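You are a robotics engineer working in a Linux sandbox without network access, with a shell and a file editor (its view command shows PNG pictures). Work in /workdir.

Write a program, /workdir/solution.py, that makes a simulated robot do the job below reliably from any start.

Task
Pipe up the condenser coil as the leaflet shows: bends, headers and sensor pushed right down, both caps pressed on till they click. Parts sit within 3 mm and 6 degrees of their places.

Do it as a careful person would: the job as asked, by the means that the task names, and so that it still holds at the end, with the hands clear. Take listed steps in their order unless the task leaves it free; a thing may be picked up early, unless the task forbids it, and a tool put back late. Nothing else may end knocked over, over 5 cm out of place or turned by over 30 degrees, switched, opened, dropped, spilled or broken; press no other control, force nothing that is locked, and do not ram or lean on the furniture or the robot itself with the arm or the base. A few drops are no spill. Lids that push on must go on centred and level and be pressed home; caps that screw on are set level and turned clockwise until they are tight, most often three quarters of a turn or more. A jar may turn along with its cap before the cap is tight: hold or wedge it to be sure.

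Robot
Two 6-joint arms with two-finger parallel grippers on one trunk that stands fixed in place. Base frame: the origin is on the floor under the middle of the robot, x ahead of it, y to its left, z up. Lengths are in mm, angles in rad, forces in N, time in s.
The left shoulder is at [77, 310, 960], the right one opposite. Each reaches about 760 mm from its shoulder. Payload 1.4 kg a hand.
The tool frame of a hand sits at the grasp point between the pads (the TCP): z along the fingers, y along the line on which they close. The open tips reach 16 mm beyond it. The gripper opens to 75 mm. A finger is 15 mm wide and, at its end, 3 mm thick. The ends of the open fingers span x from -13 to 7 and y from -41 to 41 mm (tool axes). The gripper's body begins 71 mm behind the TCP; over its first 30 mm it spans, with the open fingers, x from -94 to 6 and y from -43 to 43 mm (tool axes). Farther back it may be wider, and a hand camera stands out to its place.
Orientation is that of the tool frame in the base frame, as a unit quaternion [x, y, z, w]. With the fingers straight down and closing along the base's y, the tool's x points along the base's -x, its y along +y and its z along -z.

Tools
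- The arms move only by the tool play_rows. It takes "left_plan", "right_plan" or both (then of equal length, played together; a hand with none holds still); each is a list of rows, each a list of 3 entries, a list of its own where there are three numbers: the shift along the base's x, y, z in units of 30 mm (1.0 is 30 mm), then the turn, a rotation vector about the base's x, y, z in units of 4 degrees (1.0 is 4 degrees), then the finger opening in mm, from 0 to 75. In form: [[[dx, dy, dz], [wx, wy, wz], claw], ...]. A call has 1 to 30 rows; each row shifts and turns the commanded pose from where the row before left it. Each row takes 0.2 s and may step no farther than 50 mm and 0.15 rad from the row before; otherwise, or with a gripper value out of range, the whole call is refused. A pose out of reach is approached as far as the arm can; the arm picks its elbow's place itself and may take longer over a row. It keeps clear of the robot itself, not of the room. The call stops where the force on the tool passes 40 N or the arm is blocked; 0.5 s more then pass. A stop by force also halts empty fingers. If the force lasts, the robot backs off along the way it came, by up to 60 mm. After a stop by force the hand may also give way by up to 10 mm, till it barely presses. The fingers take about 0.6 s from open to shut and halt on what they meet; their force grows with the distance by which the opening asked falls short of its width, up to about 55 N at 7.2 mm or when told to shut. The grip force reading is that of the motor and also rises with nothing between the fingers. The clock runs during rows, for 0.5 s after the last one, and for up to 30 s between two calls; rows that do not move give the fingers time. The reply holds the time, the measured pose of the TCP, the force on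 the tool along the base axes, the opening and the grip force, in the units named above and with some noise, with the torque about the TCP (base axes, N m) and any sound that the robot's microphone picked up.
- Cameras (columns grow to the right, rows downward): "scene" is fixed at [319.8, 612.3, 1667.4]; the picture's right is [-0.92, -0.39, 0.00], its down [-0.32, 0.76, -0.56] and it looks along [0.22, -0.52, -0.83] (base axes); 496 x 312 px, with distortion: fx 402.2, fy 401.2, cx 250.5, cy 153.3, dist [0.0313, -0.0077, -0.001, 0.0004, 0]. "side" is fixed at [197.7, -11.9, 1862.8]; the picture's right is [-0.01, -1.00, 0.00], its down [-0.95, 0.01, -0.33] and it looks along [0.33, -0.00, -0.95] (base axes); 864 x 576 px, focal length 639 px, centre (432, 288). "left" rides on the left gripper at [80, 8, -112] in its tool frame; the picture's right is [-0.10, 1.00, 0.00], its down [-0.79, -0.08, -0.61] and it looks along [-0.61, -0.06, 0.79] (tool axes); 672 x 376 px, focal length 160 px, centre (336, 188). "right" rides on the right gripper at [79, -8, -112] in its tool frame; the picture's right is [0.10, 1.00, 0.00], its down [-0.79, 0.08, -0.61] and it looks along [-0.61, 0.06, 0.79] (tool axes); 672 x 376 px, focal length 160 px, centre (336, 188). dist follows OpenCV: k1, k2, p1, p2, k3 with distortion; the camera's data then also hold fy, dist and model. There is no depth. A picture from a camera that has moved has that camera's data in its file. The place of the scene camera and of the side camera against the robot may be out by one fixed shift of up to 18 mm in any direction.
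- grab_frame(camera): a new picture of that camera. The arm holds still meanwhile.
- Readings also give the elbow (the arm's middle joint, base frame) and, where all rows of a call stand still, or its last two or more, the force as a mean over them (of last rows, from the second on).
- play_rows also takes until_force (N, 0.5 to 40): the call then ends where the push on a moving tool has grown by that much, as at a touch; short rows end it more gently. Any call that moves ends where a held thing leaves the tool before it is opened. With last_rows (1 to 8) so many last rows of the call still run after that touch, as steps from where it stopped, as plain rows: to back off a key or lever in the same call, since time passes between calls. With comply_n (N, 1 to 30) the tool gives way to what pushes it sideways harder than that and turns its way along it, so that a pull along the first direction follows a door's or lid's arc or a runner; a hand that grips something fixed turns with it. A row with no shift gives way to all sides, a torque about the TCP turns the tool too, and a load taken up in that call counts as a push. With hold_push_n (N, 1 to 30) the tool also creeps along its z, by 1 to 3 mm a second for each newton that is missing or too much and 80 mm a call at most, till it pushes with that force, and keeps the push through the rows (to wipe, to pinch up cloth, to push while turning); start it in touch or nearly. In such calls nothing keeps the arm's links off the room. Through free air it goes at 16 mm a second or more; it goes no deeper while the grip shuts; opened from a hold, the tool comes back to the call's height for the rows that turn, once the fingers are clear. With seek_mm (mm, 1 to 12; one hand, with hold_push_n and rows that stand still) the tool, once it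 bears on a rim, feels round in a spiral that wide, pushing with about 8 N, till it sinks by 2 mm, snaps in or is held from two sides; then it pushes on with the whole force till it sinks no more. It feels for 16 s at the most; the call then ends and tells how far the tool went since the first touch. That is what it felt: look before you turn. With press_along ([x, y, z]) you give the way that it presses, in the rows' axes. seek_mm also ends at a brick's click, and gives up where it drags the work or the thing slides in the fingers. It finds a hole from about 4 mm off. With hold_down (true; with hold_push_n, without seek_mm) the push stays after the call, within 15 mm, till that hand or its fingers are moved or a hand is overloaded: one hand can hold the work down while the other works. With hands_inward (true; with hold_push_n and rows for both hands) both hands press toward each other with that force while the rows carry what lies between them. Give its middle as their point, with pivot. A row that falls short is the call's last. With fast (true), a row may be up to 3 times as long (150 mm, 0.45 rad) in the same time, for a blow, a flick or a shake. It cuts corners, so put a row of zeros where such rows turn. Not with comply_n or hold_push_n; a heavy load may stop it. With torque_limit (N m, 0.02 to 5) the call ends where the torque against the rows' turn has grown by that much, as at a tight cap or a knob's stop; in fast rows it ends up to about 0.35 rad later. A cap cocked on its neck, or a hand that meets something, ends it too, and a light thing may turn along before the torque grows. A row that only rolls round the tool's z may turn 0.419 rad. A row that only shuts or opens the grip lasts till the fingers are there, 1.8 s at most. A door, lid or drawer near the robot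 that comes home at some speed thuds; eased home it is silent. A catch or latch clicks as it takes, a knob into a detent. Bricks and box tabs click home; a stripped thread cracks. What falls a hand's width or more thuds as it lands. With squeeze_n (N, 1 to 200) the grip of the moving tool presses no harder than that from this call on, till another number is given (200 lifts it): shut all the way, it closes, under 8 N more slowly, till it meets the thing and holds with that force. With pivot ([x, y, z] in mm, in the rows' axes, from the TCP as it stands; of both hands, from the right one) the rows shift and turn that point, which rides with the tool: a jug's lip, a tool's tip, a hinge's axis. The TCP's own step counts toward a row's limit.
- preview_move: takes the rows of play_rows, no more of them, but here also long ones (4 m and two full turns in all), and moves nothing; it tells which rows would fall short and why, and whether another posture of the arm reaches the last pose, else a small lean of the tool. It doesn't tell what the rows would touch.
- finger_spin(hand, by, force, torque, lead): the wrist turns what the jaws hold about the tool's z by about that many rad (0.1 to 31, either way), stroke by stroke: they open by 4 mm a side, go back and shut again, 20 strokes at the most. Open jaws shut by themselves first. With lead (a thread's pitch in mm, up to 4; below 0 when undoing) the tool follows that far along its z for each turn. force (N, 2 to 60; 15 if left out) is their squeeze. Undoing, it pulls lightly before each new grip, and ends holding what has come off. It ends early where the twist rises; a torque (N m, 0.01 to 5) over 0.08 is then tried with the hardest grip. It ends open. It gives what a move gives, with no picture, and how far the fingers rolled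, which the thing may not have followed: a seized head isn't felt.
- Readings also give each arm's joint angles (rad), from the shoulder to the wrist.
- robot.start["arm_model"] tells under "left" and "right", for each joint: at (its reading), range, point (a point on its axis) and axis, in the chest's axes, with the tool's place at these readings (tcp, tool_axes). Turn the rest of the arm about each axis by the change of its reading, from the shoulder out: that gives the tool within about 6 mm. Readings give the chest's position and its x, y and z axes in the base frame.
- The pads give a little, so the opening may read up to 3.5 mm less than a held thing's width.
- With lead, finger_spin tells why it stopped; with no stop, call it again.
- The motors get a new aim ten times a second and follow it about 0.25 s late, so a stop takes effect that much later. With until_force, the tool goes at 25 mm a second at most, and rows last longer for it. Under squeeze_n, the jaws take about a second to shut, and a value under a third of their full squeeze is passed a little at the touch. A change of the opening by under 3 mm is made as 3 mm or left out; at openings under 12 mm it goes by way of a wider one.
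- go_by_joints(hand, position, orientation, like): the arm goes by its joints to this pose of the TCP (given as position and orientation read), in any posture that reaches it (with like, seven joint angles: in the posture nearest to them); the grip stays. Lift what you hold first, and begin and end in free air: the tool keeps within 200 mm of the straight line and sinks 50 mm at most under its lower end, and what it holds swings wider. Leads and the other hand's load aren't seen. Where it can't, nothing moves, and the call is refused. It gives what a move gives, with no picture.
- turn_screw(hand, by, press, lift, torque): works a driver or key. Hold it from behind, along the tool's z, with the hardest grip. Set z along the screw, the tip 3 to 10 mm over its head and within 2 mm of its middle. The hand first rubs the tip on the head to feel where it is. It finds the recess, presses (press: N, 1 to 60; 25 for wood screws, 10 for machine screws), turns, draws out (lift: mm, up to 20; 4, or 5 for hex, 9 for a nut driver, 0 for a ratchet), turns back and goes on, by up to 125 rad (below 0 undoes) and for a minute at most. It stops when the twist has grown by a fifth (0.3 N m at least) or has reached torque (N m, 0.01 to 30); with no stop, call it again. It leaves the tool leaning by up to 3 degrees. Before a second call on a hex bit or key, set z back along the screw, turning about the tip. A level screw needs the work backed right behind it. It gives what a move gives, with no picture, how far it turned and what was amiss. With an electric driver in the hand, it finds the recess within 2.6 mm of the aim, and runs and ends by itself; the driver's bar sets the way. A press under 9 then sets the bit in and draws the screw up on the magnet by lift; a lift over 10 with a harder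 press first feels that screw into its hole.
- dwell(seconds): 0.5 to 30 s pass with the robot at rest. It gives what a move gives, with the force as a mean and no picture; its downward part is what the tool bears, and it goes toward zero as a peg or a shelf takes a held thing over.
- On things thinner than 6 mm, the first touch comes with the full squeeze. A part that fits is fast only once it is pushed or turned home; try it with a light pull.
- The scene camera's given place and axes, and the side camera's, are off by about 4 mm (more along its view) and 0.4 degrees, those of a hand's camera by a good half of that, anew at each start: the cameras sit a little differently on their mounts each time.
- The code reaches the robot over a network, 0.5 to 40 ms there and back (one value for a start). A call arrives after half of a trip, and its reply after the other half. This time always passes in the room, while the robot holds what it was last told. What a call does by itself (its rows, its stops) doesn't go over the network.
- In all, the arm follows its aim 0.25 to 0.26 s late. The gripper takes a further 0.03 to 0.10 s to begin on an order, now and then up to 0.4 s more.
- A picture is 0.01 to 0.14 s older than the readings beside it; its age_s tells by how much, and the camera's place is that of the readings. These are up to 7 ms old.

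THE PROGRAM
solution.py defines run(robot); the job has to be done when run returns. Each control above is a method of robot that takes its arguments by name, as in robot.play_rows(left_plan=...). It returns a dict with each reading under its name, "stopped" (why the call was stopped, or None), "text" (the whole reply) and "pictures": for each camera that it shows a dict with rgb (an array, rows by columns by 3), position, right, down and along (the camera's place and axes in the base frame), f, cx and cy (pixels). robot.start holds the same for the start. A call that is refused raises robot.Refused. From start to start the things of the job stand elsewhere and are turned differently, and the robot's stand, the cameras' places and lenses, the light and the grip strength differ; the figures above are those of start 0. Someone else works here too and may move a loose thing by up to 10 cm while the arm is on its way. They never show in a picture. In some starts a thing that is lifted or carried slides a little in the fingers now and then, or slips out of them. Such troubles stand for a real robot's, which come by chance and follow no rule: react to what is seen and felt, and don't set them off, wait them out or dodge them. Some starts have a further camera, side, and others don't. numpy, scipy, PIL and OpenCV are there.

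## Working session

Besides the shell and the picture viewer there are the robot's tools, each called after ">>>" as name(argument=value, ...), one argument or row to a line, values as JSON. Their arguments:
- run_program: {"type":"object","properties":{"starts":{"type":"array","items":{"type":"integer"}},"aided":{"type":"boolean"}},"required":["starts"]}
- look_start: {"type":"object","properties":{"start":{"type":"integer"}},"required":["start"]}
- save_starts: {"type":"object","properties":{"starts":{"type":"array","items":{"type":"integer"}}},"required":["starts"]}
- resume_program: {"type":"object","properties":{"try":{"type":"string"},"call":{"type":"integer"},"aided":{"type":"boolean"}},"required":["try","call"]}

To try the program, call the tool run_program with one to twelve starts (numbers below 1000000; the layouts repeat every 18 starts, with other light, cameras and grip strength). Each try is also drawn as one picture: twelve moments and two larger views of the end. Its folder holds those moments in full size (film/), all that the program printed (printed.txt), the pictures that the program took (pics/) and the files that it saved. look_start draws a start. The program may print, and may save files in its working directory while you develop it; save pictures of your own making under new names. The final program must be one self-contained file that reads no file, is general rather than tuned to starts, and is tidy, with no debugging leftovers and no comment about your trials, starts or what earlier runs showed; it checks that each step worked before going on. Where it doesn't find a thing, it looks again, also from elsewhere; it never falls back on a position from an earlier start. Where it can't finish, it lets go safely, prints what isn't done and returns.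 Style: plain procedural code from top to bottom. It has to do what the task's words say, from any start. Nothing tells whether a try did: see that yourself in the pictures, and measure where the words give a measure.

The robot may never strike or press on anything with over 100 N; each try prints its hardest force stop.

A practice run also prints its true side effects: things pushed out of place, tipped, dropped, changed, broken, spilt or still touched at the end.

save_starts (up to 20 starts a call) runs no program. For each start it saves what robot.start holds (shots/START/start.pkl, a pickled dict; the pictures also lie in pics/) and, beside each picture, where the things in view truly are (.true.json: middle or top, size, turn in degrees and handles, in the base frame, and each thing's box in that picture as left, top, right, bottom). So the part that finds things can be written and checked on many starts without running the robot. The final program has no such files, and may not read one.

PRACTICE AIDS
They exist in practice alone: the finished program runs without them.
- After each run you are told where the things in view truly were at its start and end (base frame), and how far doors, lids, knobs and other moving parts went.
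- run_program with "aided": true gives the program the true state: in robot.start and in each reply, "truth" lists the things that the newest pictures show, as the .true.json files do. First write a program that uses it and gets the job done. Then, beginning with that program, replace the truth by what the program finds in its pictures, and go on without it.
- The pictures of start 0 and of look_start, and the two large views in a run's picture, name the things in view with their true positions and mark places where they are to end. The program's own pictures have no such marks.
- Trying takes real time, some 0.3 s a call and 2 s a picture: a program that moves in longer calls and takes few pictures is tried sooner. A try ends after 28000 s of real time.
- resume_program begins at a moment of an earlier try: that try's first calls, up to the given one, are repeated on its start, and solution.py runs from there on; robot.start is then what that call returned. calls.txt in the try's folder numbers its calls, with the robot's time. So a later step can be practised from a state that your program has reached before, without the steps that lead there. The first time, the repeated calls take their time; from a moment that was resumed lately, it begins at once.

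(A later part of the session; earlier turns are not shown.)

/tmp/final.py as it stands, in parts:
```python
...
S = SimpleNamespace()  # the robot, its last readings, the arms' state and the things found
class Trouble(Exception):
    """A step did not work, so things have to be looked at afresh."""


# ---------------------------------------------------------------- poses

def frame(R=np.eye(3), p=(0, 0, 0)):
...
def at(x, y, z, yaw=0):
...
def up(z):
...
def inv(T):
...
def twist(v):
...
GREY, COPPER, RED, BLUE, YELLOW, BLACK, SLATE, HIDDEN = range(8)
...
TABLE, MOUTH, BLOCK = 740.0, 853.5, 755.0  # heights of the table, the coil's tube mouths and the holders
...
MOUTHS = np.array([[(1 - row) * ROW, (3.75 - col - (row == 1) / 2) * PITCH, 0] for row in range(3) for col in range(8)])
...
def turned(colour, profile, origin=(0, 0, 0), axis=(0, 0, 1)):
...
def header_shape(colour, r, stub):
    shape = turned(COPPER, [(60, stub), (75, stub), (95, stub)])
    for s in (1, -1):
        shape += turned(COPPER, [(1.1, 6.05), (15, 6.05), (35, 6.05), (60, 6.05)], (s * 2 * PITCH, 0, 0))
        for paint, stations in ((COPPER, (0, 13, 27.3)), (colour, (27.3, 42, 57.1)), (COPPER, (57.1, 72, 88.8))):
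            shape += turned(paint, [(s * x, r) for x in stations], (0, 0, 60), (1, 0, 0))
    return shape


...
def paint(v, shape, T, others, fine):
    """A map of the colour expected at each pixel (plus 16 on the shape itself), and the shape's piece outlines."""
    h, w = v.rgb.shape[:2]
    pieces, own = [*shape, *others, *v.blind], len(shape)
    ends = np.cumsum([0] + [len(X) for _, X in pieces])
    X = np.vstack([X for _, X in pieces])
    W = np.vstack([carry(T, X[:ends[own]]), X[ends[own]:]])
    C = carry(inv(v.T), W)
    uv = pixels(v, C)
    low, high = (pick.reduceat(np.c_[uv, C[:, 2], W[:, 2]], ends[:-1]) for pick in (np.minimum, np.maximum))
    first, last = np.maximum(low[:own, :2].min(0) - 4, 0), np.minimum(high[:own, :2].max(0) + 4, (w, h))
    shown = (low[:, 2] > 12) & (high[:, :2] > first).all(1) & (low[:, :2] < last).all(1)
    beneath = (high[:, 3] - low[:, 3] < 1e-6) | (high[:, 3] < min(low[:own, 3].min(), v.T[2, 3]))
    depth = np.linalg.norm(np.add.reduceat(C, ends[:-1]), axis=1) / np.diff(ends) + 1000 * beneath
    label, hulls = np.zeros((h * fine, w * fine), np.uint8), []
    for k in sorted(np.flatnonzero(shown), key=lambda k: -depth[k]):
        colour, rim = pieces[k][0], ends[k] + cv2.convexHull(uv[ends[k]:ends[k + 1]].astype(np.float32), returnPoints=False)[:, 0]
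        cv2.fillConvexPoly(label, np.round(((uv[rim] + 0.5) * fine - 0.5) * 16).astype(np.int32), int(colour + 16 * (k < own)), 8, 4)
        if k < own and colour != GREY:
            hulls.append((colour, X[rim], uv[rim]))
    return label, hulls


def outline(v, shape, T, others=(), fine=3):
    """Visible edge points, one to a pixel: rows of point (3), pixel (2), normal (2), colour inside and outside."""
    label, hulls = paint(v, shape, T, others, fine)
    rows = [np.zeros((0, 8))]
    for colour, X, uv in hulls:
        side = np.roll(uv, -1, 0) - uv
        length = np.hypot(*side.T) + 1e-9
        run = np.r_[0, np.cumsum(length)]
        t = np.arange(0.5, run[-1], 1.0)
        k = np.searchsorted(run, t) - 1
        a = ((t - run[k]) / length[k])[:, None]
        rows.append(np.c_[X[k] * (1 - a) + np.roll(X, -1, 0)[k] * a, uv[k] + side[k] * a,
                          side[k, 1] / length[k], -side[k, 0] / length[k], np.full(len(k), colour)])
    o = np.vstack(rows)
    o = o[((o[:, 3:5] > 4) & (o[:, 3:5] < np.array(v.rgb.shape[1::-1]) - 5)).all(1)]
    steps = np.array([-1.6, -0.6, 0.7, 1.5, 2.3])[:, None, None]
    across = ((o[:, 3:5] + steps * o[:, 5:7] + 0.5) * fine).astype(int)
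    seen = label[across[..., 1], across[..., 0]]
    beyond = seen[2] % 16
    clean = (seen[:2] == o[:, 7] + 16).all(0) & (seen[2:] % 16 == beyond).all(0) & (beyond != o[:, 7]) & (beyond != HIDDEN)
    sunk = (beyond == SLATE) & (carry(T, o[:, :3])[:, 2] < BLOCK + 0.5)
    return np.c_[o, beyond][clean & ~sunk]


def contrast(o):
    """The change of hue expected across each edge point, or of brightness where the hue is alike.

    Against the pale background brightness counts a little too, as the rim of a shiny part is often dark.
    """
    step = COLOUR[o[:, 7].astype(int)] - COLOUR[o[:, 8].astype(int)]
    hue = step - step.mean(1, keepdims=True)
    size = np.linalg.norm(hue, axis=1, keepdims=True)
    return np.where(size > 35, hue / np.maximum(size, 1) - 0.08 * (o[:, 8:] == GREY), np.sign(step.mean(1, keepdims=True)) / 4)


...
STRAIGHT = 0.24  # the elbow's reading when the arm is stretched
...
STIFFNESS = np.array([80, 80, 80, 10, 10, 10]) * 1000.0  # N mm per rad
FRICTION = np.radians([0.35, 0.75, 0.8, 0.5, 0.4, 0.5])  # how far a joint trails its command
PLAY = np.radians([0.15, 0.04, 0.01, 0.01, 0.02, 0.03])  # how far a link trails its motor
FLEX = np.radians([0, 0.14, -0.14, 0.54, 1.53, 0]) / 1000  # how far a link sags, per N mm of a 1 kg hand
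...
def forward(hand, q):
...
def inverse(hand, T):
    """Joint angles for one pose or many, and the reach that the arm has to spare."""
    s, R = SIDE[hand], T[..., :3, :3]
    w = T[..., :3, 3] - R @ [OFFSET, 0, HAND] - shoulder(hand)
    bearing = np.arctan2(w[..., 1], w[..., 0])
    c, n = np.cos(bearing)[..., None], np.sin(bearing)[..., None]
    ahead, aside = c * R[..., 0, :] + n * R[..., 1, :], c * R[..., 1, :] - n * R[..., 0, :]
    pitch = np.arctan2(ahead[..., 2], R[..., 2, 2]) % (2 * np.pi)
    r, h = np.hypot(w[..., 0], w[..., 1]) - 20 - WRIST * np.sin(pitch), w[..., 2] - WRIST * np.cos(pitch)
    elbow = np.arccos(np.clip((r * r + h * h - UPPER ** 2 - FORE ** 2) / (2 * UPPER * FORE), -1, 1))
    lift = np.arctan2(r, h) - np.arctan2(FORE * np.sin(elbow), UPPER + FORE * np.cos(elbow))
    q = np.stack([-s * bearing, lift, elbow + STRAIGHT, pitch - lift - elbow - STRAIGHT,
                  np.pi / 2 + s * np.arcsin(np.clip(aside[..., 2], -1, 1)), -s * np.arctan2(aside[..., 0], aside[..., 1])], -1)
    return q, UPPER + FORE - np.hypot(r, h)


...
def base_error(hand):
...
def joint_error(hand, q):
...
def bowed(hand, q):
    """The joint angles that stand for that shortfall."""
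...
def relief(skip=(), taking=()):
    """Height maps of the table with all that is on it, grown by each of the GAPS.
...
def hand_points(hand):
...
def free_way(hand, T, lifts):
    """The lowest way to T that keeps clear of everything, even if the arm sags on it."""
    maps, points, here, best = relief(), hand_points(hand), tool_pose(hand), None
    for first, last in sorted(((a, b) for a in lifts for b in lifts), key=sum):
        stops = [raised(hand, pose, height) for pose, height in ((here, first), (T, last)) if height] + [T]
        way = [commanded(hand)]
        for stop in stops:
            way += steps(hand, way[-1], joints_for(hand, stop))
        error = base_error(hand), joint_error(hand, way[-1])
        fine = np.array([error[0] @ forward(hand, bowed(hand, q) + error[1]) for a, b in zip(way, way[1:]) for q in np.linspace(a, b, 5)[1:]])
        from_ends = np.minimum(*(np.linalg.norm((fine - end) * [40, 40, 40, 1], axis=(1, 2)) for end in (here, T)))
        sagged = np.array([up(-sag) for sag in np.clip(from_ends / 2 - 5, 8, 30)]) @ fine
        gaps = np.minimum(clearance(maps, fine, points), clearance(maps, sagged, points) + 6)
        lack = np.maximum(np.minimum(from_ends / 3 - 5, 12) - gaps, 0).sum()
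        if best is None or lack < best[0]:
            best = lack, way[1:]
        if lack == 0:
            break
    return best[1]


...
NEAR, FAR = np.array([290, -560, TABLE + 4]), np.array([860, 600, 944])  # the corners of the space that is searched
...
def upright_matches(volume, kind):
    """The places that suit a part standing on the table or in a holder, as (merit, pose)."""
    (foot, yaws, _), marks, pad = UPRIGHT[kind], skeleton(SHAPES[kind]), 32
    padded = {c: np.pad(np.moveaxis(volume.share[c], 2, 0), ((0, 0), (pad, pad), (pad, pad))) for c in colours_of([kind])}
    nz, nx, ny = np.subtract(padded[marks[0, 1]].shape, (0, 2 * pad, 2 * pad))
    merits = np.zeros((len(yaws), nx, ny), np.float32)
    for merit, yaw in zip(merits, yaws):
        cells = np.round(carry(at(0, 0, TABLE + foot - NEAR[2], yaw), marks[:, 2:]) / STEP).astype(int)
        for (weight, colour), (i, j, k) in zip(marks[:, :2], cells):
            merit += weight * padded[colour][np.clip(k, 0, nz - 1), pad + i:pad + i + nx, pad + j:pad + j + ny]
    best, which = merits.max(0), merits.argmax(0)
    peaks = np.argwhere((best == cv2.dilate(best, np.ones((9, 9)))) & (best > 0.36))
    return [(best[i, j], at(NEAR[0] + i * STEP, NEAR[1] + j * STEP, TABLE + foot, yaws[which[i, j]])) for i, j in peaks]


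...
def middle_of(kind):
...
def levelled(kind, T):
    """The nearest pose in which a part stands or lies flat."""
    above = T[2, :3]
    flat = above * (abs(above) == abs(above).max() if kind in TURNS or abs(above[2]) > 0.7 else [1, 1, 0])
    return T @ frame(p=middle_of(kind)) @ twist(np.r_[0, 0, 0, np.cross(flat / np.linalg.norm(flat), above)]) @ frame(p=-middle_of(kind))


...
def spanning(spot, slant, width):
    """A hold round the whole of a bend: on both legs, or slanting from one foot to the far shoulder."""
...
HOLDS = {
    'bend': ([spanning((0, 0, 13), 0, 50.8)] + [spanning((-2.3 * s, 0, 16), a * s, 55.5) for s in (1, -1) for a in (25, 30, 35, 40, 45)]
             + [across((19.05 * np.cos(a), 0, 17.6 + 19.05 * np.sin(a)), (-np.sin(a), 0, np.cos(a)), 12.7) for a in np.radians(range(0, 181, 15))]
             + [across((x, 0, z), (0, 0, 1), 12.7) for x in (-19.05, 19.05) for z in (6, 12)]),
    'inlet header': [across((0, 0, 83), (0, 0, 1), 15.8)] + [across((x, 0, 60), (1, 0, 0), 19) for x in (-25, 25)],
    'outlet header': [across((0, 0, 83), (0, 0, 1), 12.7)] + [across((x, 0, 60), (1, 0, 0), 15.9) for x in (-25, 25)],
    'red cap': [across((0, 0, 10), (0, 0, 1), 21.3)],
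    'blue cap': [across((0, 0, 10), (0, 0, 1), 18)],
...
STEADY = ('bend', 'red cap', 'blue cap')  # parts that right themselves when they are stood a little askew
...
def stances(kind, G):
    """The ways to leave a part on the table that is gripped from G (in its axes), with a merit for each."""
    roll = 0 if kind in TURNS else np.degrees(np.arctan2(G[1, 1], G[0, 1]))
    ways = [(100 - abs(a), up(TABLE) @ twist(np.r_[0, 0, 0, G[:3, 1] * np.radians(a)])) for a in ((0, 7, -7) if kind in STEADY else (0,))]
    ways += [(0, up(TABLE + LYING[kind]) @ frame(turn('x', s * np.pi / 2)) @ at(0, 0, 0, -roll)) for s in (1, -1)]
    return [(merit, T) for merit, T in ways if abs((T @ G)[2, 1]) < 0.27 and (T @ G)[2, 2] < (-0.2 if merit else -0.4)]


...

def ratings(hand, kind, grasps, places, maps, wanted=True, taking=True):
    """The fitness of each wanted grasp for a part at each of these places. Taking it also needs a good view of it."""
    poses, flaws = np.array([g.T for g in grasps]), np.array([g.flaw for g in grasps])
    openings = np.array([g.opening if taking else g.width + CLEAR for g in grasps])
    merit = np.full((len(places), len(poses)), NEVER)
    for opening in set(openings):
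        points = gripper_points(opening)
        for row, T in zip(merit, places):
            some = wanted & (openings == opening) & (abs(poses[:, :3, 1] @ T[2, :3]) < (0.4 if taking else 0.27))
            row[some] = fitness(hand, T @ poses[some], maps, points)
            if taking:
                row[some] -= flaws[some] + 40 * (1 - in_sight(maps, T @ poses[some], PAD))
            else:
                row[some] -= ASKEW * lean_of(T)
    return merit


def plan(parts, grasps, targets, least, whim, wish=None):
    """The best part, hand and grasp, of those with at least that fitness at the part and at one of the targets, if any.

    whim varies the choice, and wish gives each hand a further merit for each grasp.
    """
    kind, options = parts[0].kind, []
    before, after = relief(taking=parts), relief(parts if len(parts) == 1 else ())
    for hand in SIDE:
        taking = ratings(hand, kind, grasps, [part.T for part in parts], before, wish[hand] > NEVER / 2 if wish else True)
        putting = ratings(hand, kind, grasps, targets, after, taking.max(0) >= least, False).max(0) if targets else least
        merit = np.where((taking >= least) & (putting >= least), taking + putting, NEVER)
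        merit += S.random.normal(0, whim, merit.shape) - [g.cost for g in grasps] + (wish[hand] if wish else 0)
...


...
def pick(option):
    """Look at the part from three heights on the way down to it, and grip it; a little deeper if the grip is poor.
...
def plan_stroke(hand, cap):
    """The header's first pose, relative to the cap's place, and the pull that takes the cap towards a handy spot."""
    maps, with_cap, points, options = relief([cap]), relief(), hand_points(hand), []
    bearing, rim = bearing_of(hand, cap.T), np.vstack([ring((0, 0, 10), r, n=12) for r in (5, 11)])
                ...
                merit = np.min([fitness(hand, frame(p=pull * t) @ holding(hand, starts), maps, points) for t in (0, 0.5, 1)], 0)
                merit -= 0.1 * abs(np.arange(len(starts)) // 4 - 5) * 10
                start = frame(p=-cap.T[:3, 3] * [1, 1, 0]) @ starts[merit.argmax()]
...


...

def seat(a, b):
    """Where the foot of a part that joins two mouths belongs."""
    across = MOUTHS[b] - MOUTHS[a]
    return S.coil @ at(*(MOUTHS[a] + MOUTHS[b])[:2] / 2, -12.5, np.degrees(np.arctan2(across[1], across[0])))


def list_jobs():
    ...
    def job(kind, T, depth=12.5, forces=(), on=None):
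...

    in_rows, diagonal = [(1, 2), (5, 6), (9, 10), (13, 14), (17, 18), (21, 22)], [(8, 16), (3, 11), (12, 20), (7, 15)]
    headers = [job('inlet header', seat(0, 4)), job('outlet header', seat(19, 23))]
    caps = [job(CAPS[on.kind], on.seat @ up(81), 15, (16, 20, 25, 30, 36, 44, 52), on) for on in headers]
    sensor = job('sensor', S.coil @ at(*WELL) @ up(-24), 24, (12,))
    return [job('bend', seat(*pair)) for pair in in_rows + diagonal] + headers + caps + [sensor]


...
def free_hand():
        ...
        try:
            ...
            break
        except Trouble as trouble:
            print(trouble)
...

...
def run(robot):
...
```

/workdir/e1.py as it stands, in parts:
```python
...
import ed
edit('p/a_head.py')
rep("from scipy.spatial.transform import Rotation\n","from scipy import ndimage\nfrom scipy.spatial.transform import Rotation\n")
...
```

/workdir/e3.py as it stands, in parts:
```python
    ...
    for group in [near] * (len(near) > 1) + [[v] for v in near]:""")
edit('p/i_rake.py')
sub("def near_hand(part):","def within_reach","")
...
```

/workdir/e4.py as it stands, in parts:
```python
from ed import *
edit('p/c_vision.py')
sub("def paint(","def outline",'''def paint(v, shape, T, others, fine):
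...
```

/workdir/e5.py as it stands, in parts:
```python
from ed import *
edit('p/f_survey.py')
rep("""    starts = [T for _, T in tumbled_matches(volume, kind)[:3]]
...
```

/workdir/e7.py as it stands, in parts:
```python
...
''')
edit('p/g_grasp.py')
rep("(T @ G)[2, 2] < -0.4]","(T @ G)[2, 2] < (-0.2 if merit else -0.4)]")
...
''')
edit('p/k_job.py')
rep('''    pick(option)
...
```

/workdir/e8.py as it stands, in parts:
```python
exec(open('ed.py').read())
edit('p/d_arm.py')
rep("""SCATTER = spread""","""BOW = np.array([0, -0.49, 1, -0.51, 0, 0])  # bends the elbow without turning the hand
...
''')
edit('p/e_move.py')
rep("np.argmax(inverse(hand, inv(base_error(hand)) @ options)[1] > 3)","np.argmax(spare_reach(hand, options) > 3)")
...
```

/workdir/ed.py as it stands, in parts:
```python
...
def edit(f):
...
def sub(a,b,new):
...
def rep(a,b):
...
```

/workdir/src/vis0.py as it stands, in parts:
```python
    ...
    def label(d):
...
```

View /workdir/runs/049_start403/film.png

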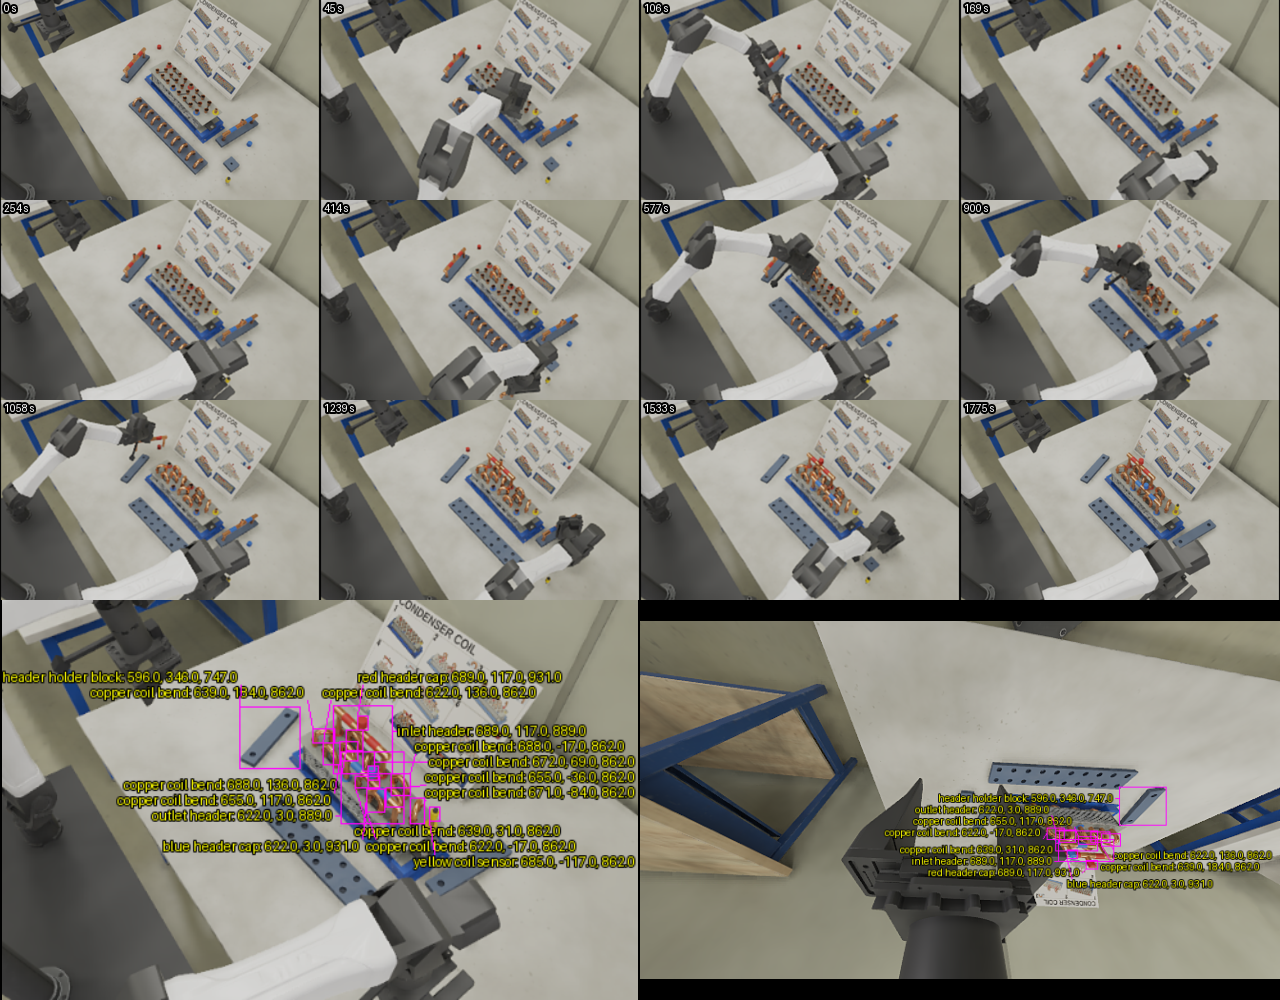

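```bash
cd /workdir; cat > /tmp/e.py <<'EOF'
exec(open('ed.py').read())
edit('p/a_head.py')
rep('''    """A step did not work, so things have to be looked at afresh."""
''','''    """A step did not work, so things have to be looked at afresh."""


MISHAPS = (Trouble, ValueError, IndexError)  # the last two where a search has nothing to go on
''')
edit('p/b_shapes.py')
rep('for paint, stations in','for tint, stations in')
rep('turned(paint, [','turned(tint, [')
edit('p/c_vision.py')
rep('''(pick.reduceat(np.c_[uv, C[:, 2], W[:, 2]], ends[:-1]) for pick in''','''(bound.reduceat(np.c_[uv, C[:, 2], W[:, 2]], ends[:-1]) for bound in''')
rep('''        colour, rim = pieces[k][0], ends[k] + cv2.convexHull(uv[ends[k]:ends[k + 1]].astype(np.float32), returnPoints=False)[:, 0]
        cv2.fillConvexPoly(label, np.round(((uv[rim] + 0.5) * fine - 0.5) * 16).astype(np.int32), int(colour + 16 * (k < own)), 8, 4)
''','''        rim = ends[k] + cv2.convexHull(uv[ends[k]:ends[k + 1]].astype(np.float32), returnPoints=False)[:, 0]
        colour, corners = pieces[k][0], np.round(((uv[rim] + 0.5) * fine - 0.5) * 16).astype(np.int32)
        cv2.fillConvexPoly(label, corners, int(colour + 16 * (k < own)), 8, 4)
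''')
rep('''        run = np.r_[0, np.cumsum(length)]
        t = np.arange(0.5, run[-1], 1.0)
        k = np.searchsorted(run, t) - 1
        a = ((t - run[k]) / length[k])[:, None]
''','''        along = np.r_[0, np.cumsum(length)]
        t = np.arange(0.5, along[-1], 1.0)
        k = np.searchsorted(along, t) - 1
        a = ((t - along[k]) / length[k])[:, None]
''')
rep('''    steps = np.array([-1.6, -0.6, 0.7, 1.5, 2.3])[:, None, None]
    across = ((o[:, 3:5] + steps * o[:, 5:7] + 0.5) * fine).astype(int)
    seen = label[across[..., 1], across[..., 0]]
''','''    offsets = np.array([-1.6, -0.6, 0.7, 1.5, 2.3])[:, None, None]
    probes = ((o[:, 3:5] + offsets * o[:, 5:7] + 0.5) * fine).astype(int)
    seen = label[probes[..., 1], probes[..., 0]]
''')
rep('''    hue = step - step.mean(1, keepdims=True)
    size = np.linalg.norm(hue, axis=1, keepdims=True)
    return np.where(size > 35, hue / np.maximum(size, 1) - 0.08 * (o[:, 8:] == GREY), np.sign(step.mean(1, keepdims=True)) / 4)
''','''    bright = step.mean(1, keepdims=True)
    size = np.linalg.norm(step - bright, axis=1, keepdims=True)
    return np.where(size > 35, (step - bright) / np.maximum(size, 1) - 0.08 * (o[:, 8:] == GREY), np.sign(bright) / 4)
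''')
edit('p/d_arm.py')
rep('''FRICTION = np.radians([0.35, 0.75, 0.8, 0.5, 0.4, 0.5])  # how far a joint trails its command
''','')
rep('''    lift = np.arctan2(r, h) -''','''    slope = np.arctan2(r, h) -''')
rep('''[-s * bearing, lift, elbow + STRAIGHT, pitch - lift - elbow - STRAIGHT,''','''[-s * bearing, slope, elbow + STRAIGHT, pitch - slope - elbow - STRAIGHT,''')
edit('p/e_move.py')
rep('''        error = base_error(hand), joint_error(hand, way[-1])
        fine = np.array([error[0] @ forward(hand, bowed(hand, q) + error[1]) for a, b in zip(way, way[1:]) for q in np.linspace(a, b, 5)[1:]])
''','''        error, between = joint_error(hand, way[-1]), [q for a, b in zip(way, way[1:]) for q in np.linspace(a, b, 5)[1:]]
        fine = base_error(hand) @ np.array([forward(hand, bowed(hand, q) + error) for q in between])
''')
edit('p/f_survey.py')
rep('''(foot, yaws, _), marks''','''(height, yaws, _), marks''')
rep('TABLE + foot - NEAR[2]','TABLE + height - NEAR[2]')
rep('TABLE + foot, yaws[','TABLE + height, yaws[')
rep('''    return T @ frame(p=middle_of(kind)) @ twist(np.r_[0, 0, 0, np.cross(flat / np.linalg.norm(flat), above)]) @ frame(p=-middle_of(kind))
''','''    middle = frame(p=middle_of(kind))
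    return T @ middle @ twist(np.r_[0, 0, 0, np.cross(flat / np.linalg.norm(flat), above)]) @ inv(middle)
''')
edit('p/g_grasp.py')
rep('def ratings(hand, kind, grasps,','def ratings(hand, grasps,')
rep('ratings(hand, kind, grasps,','ratings(hand, grasps,')
rep('''    kind, options = parts[0].kind, []
    before, after = relief(taking=parts), relief(parts if len(parts) == 1 else ())
''','''    before, after, options = relief(taking=parts), relief(parts if len(parts) == 1 else ()), []
''')
sub('''    'bend': ([spanning((0, 0, 13)''','''    'inlet header': [across((0, 0, 83)''','''    'bend': ([spanning((0, 0, 13), 0, 50.8)]
             + [spanning((-2.3 * s, 0, 16), a * s, 55.5) for s in (1, -1) for a in (25, 30, 35, 40, 45)]
             + [across((19.05 * np.cos(a), 0, 17.6 + 19.05 * np.sin(a)), (-np.sin(a), 0, np.cos(a)), 12.7)
                for a in np.radians(range(0, 181, 15))]
             + [across((x, 0, z), (0, 0, 1), 12.7) for x in (-19.05, 19.05) for z in (6, 12)]),
''')
rep('''    ways = [(100 - abs(a), up(TABLE) @ twist(np.r_[0, 0, 0, G[:3, 1] * np.radians(a)])) for a in ((0, 7, -7) if kind in STEADY else (0,))]
''','''    leans = (0, 7, -7) if kind in STEADY else (0,)
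    ways = [(100 - abs(a), up(TABLE) @ twist(np.r_[0, 0, 0, G[:3, 1] * np.radians(a)])) for a in leans]
''')
edit('p/i_rake.py')
rep('maps, with_cap, points, options = relief([cap]), relief(), hand_points(hand), []','maps, points, options = relief([cap]), hand_points(hand), []')
rep('merit -= 0.1 * abs(np.arange(len(starts)) // 4 - 5) * 10','merit -= abs(np.arange(len(starts)) // 4 - 5)  # the less the header is turned, the better')
edit('p/k_job.py')
rep('def seat(a, b):','def seat_between(a, b):')
rep('''    across = MOUTHS[b] - MOUTHS[a]
    return S.coil @ at(*(MOUTHS[a] + MOUTHS[b])[:2] / 2, -12.5, np.degrees(np.arctan2(across[1], across[0])))
''','''    x, y, _ = MOUTHS[b] - MOUTHS[a]
    return S.coil @ at(*(MOUTHS[a] + MOUTHS[b])[:2] / 2, -12.5, np.degrees(np.arctan2(y, x)))
''')
rep("seat(0, 4)), job('outlet header', seat(19, 23))","seat_between(0, 4)), job('outlet header', seat_between(19, 23))")
rep("job('bend', seat(*pair))","job('bend', seat_between(*pair))")
rep('except Trouble as trouble:','except MISHAPS as trouble:')
edit(None)
EOF
python3 /tmp/e.py && ./mk.sh x_dev.py x8.py && python3 strip.py /tmp/final.py; grep -n "ratings(" p/*.py t*.py | cut -c1-150; awk 'length>130 {print NR": "length}' /tmp/final.py | wc -l; awk 'length>120' /tmp/final.py | wc -l; python3 t68.py 3 2>&1 | tail -5
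```

```text
1969 lines; longest 135
p/g_grasp.py:143:def ratings(hand, grasps, places, maps, wanted=True, taking=True):
p/g_grasp.py:167:        taking = ratings(hand, grasps, [part.T for part in parts], before, wish[hand] > NEVER / 2 if wish else True)
p/g_grasp.py:168:        putting = ratings(hand, grasps, targets, after, taking.max(0) >= least, False).max(0) if targets else least
p/g_grasp.py:192:        taking = ratings(hand, grasps, [at(430, 250 * side, TABLE, yaw) for yaw in range(0, 360, 30)], bare_table()).max(0)
p/g_grasp.py:193:        seating = ratings(hand, grasps, seatings(kind, seat), maps, taking >= least, False).max(0)
t18.py:13:    print(k,[ratings(h,'bend',ways_round('bend',j.seat),m).max() for h in SIDE],[ratings(h,'bend',[p.T for p in parts],m).max() for h in SID
t18.py:18:r=ratings('left','bend',ways_round('bend',j.seat),m).max(0)
t18.py:20:t=ratings('left','bend',[at(430,250,TABLE,y) for y in range(0,360,30)],flat).max(0)
t54.py:22:        a=ratings(hand,'red cap',G,[cap[0].T],relief(taking=cap))[0]; b=ratings(hand,'red cap',G,ways_round('red cap',j.seat),relief(cap),ta
5
55
0 1 0s 0 PLAN 0s  bend left 74 [430. 240. 740.] lean 0 tilt 56 cant 0 50.8 66.8 margin [34. 10.] gap [2. 4.] sight 1.0 
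1 0 1s 0 PLAN 0s VIA bend right 114 [ 489. -263.  747.] lean 0 tilt 0 cant 0 12.7 28.7 margin [28. 48.] gap [ 6. 12.] sight 1.0 
1 1 0s 0 PLAN 0s  bend right 112 [ 400. -240.  740.] lean 0 tilt 54 cant 0 50.8 66.8 margin [29. 27.] gap [6. 4.] sight 1.0 
12 0 5s 0 PLAN 0s  red cap left -5 [550. 228. 741.] lean 0 tilt 56 cant 0 21.3 37.3 margin [52. 11.] gap [2. 8.] sight 1.0 ASKEW 4
14 0 0s 0 PLAN 0s  sensor right 128 [ 472. -408.  741.] lean 0 tilt 49 cant 0 15.7 41.7 margin [51. 31.] gap [8. 0.] sight 1.0 
```

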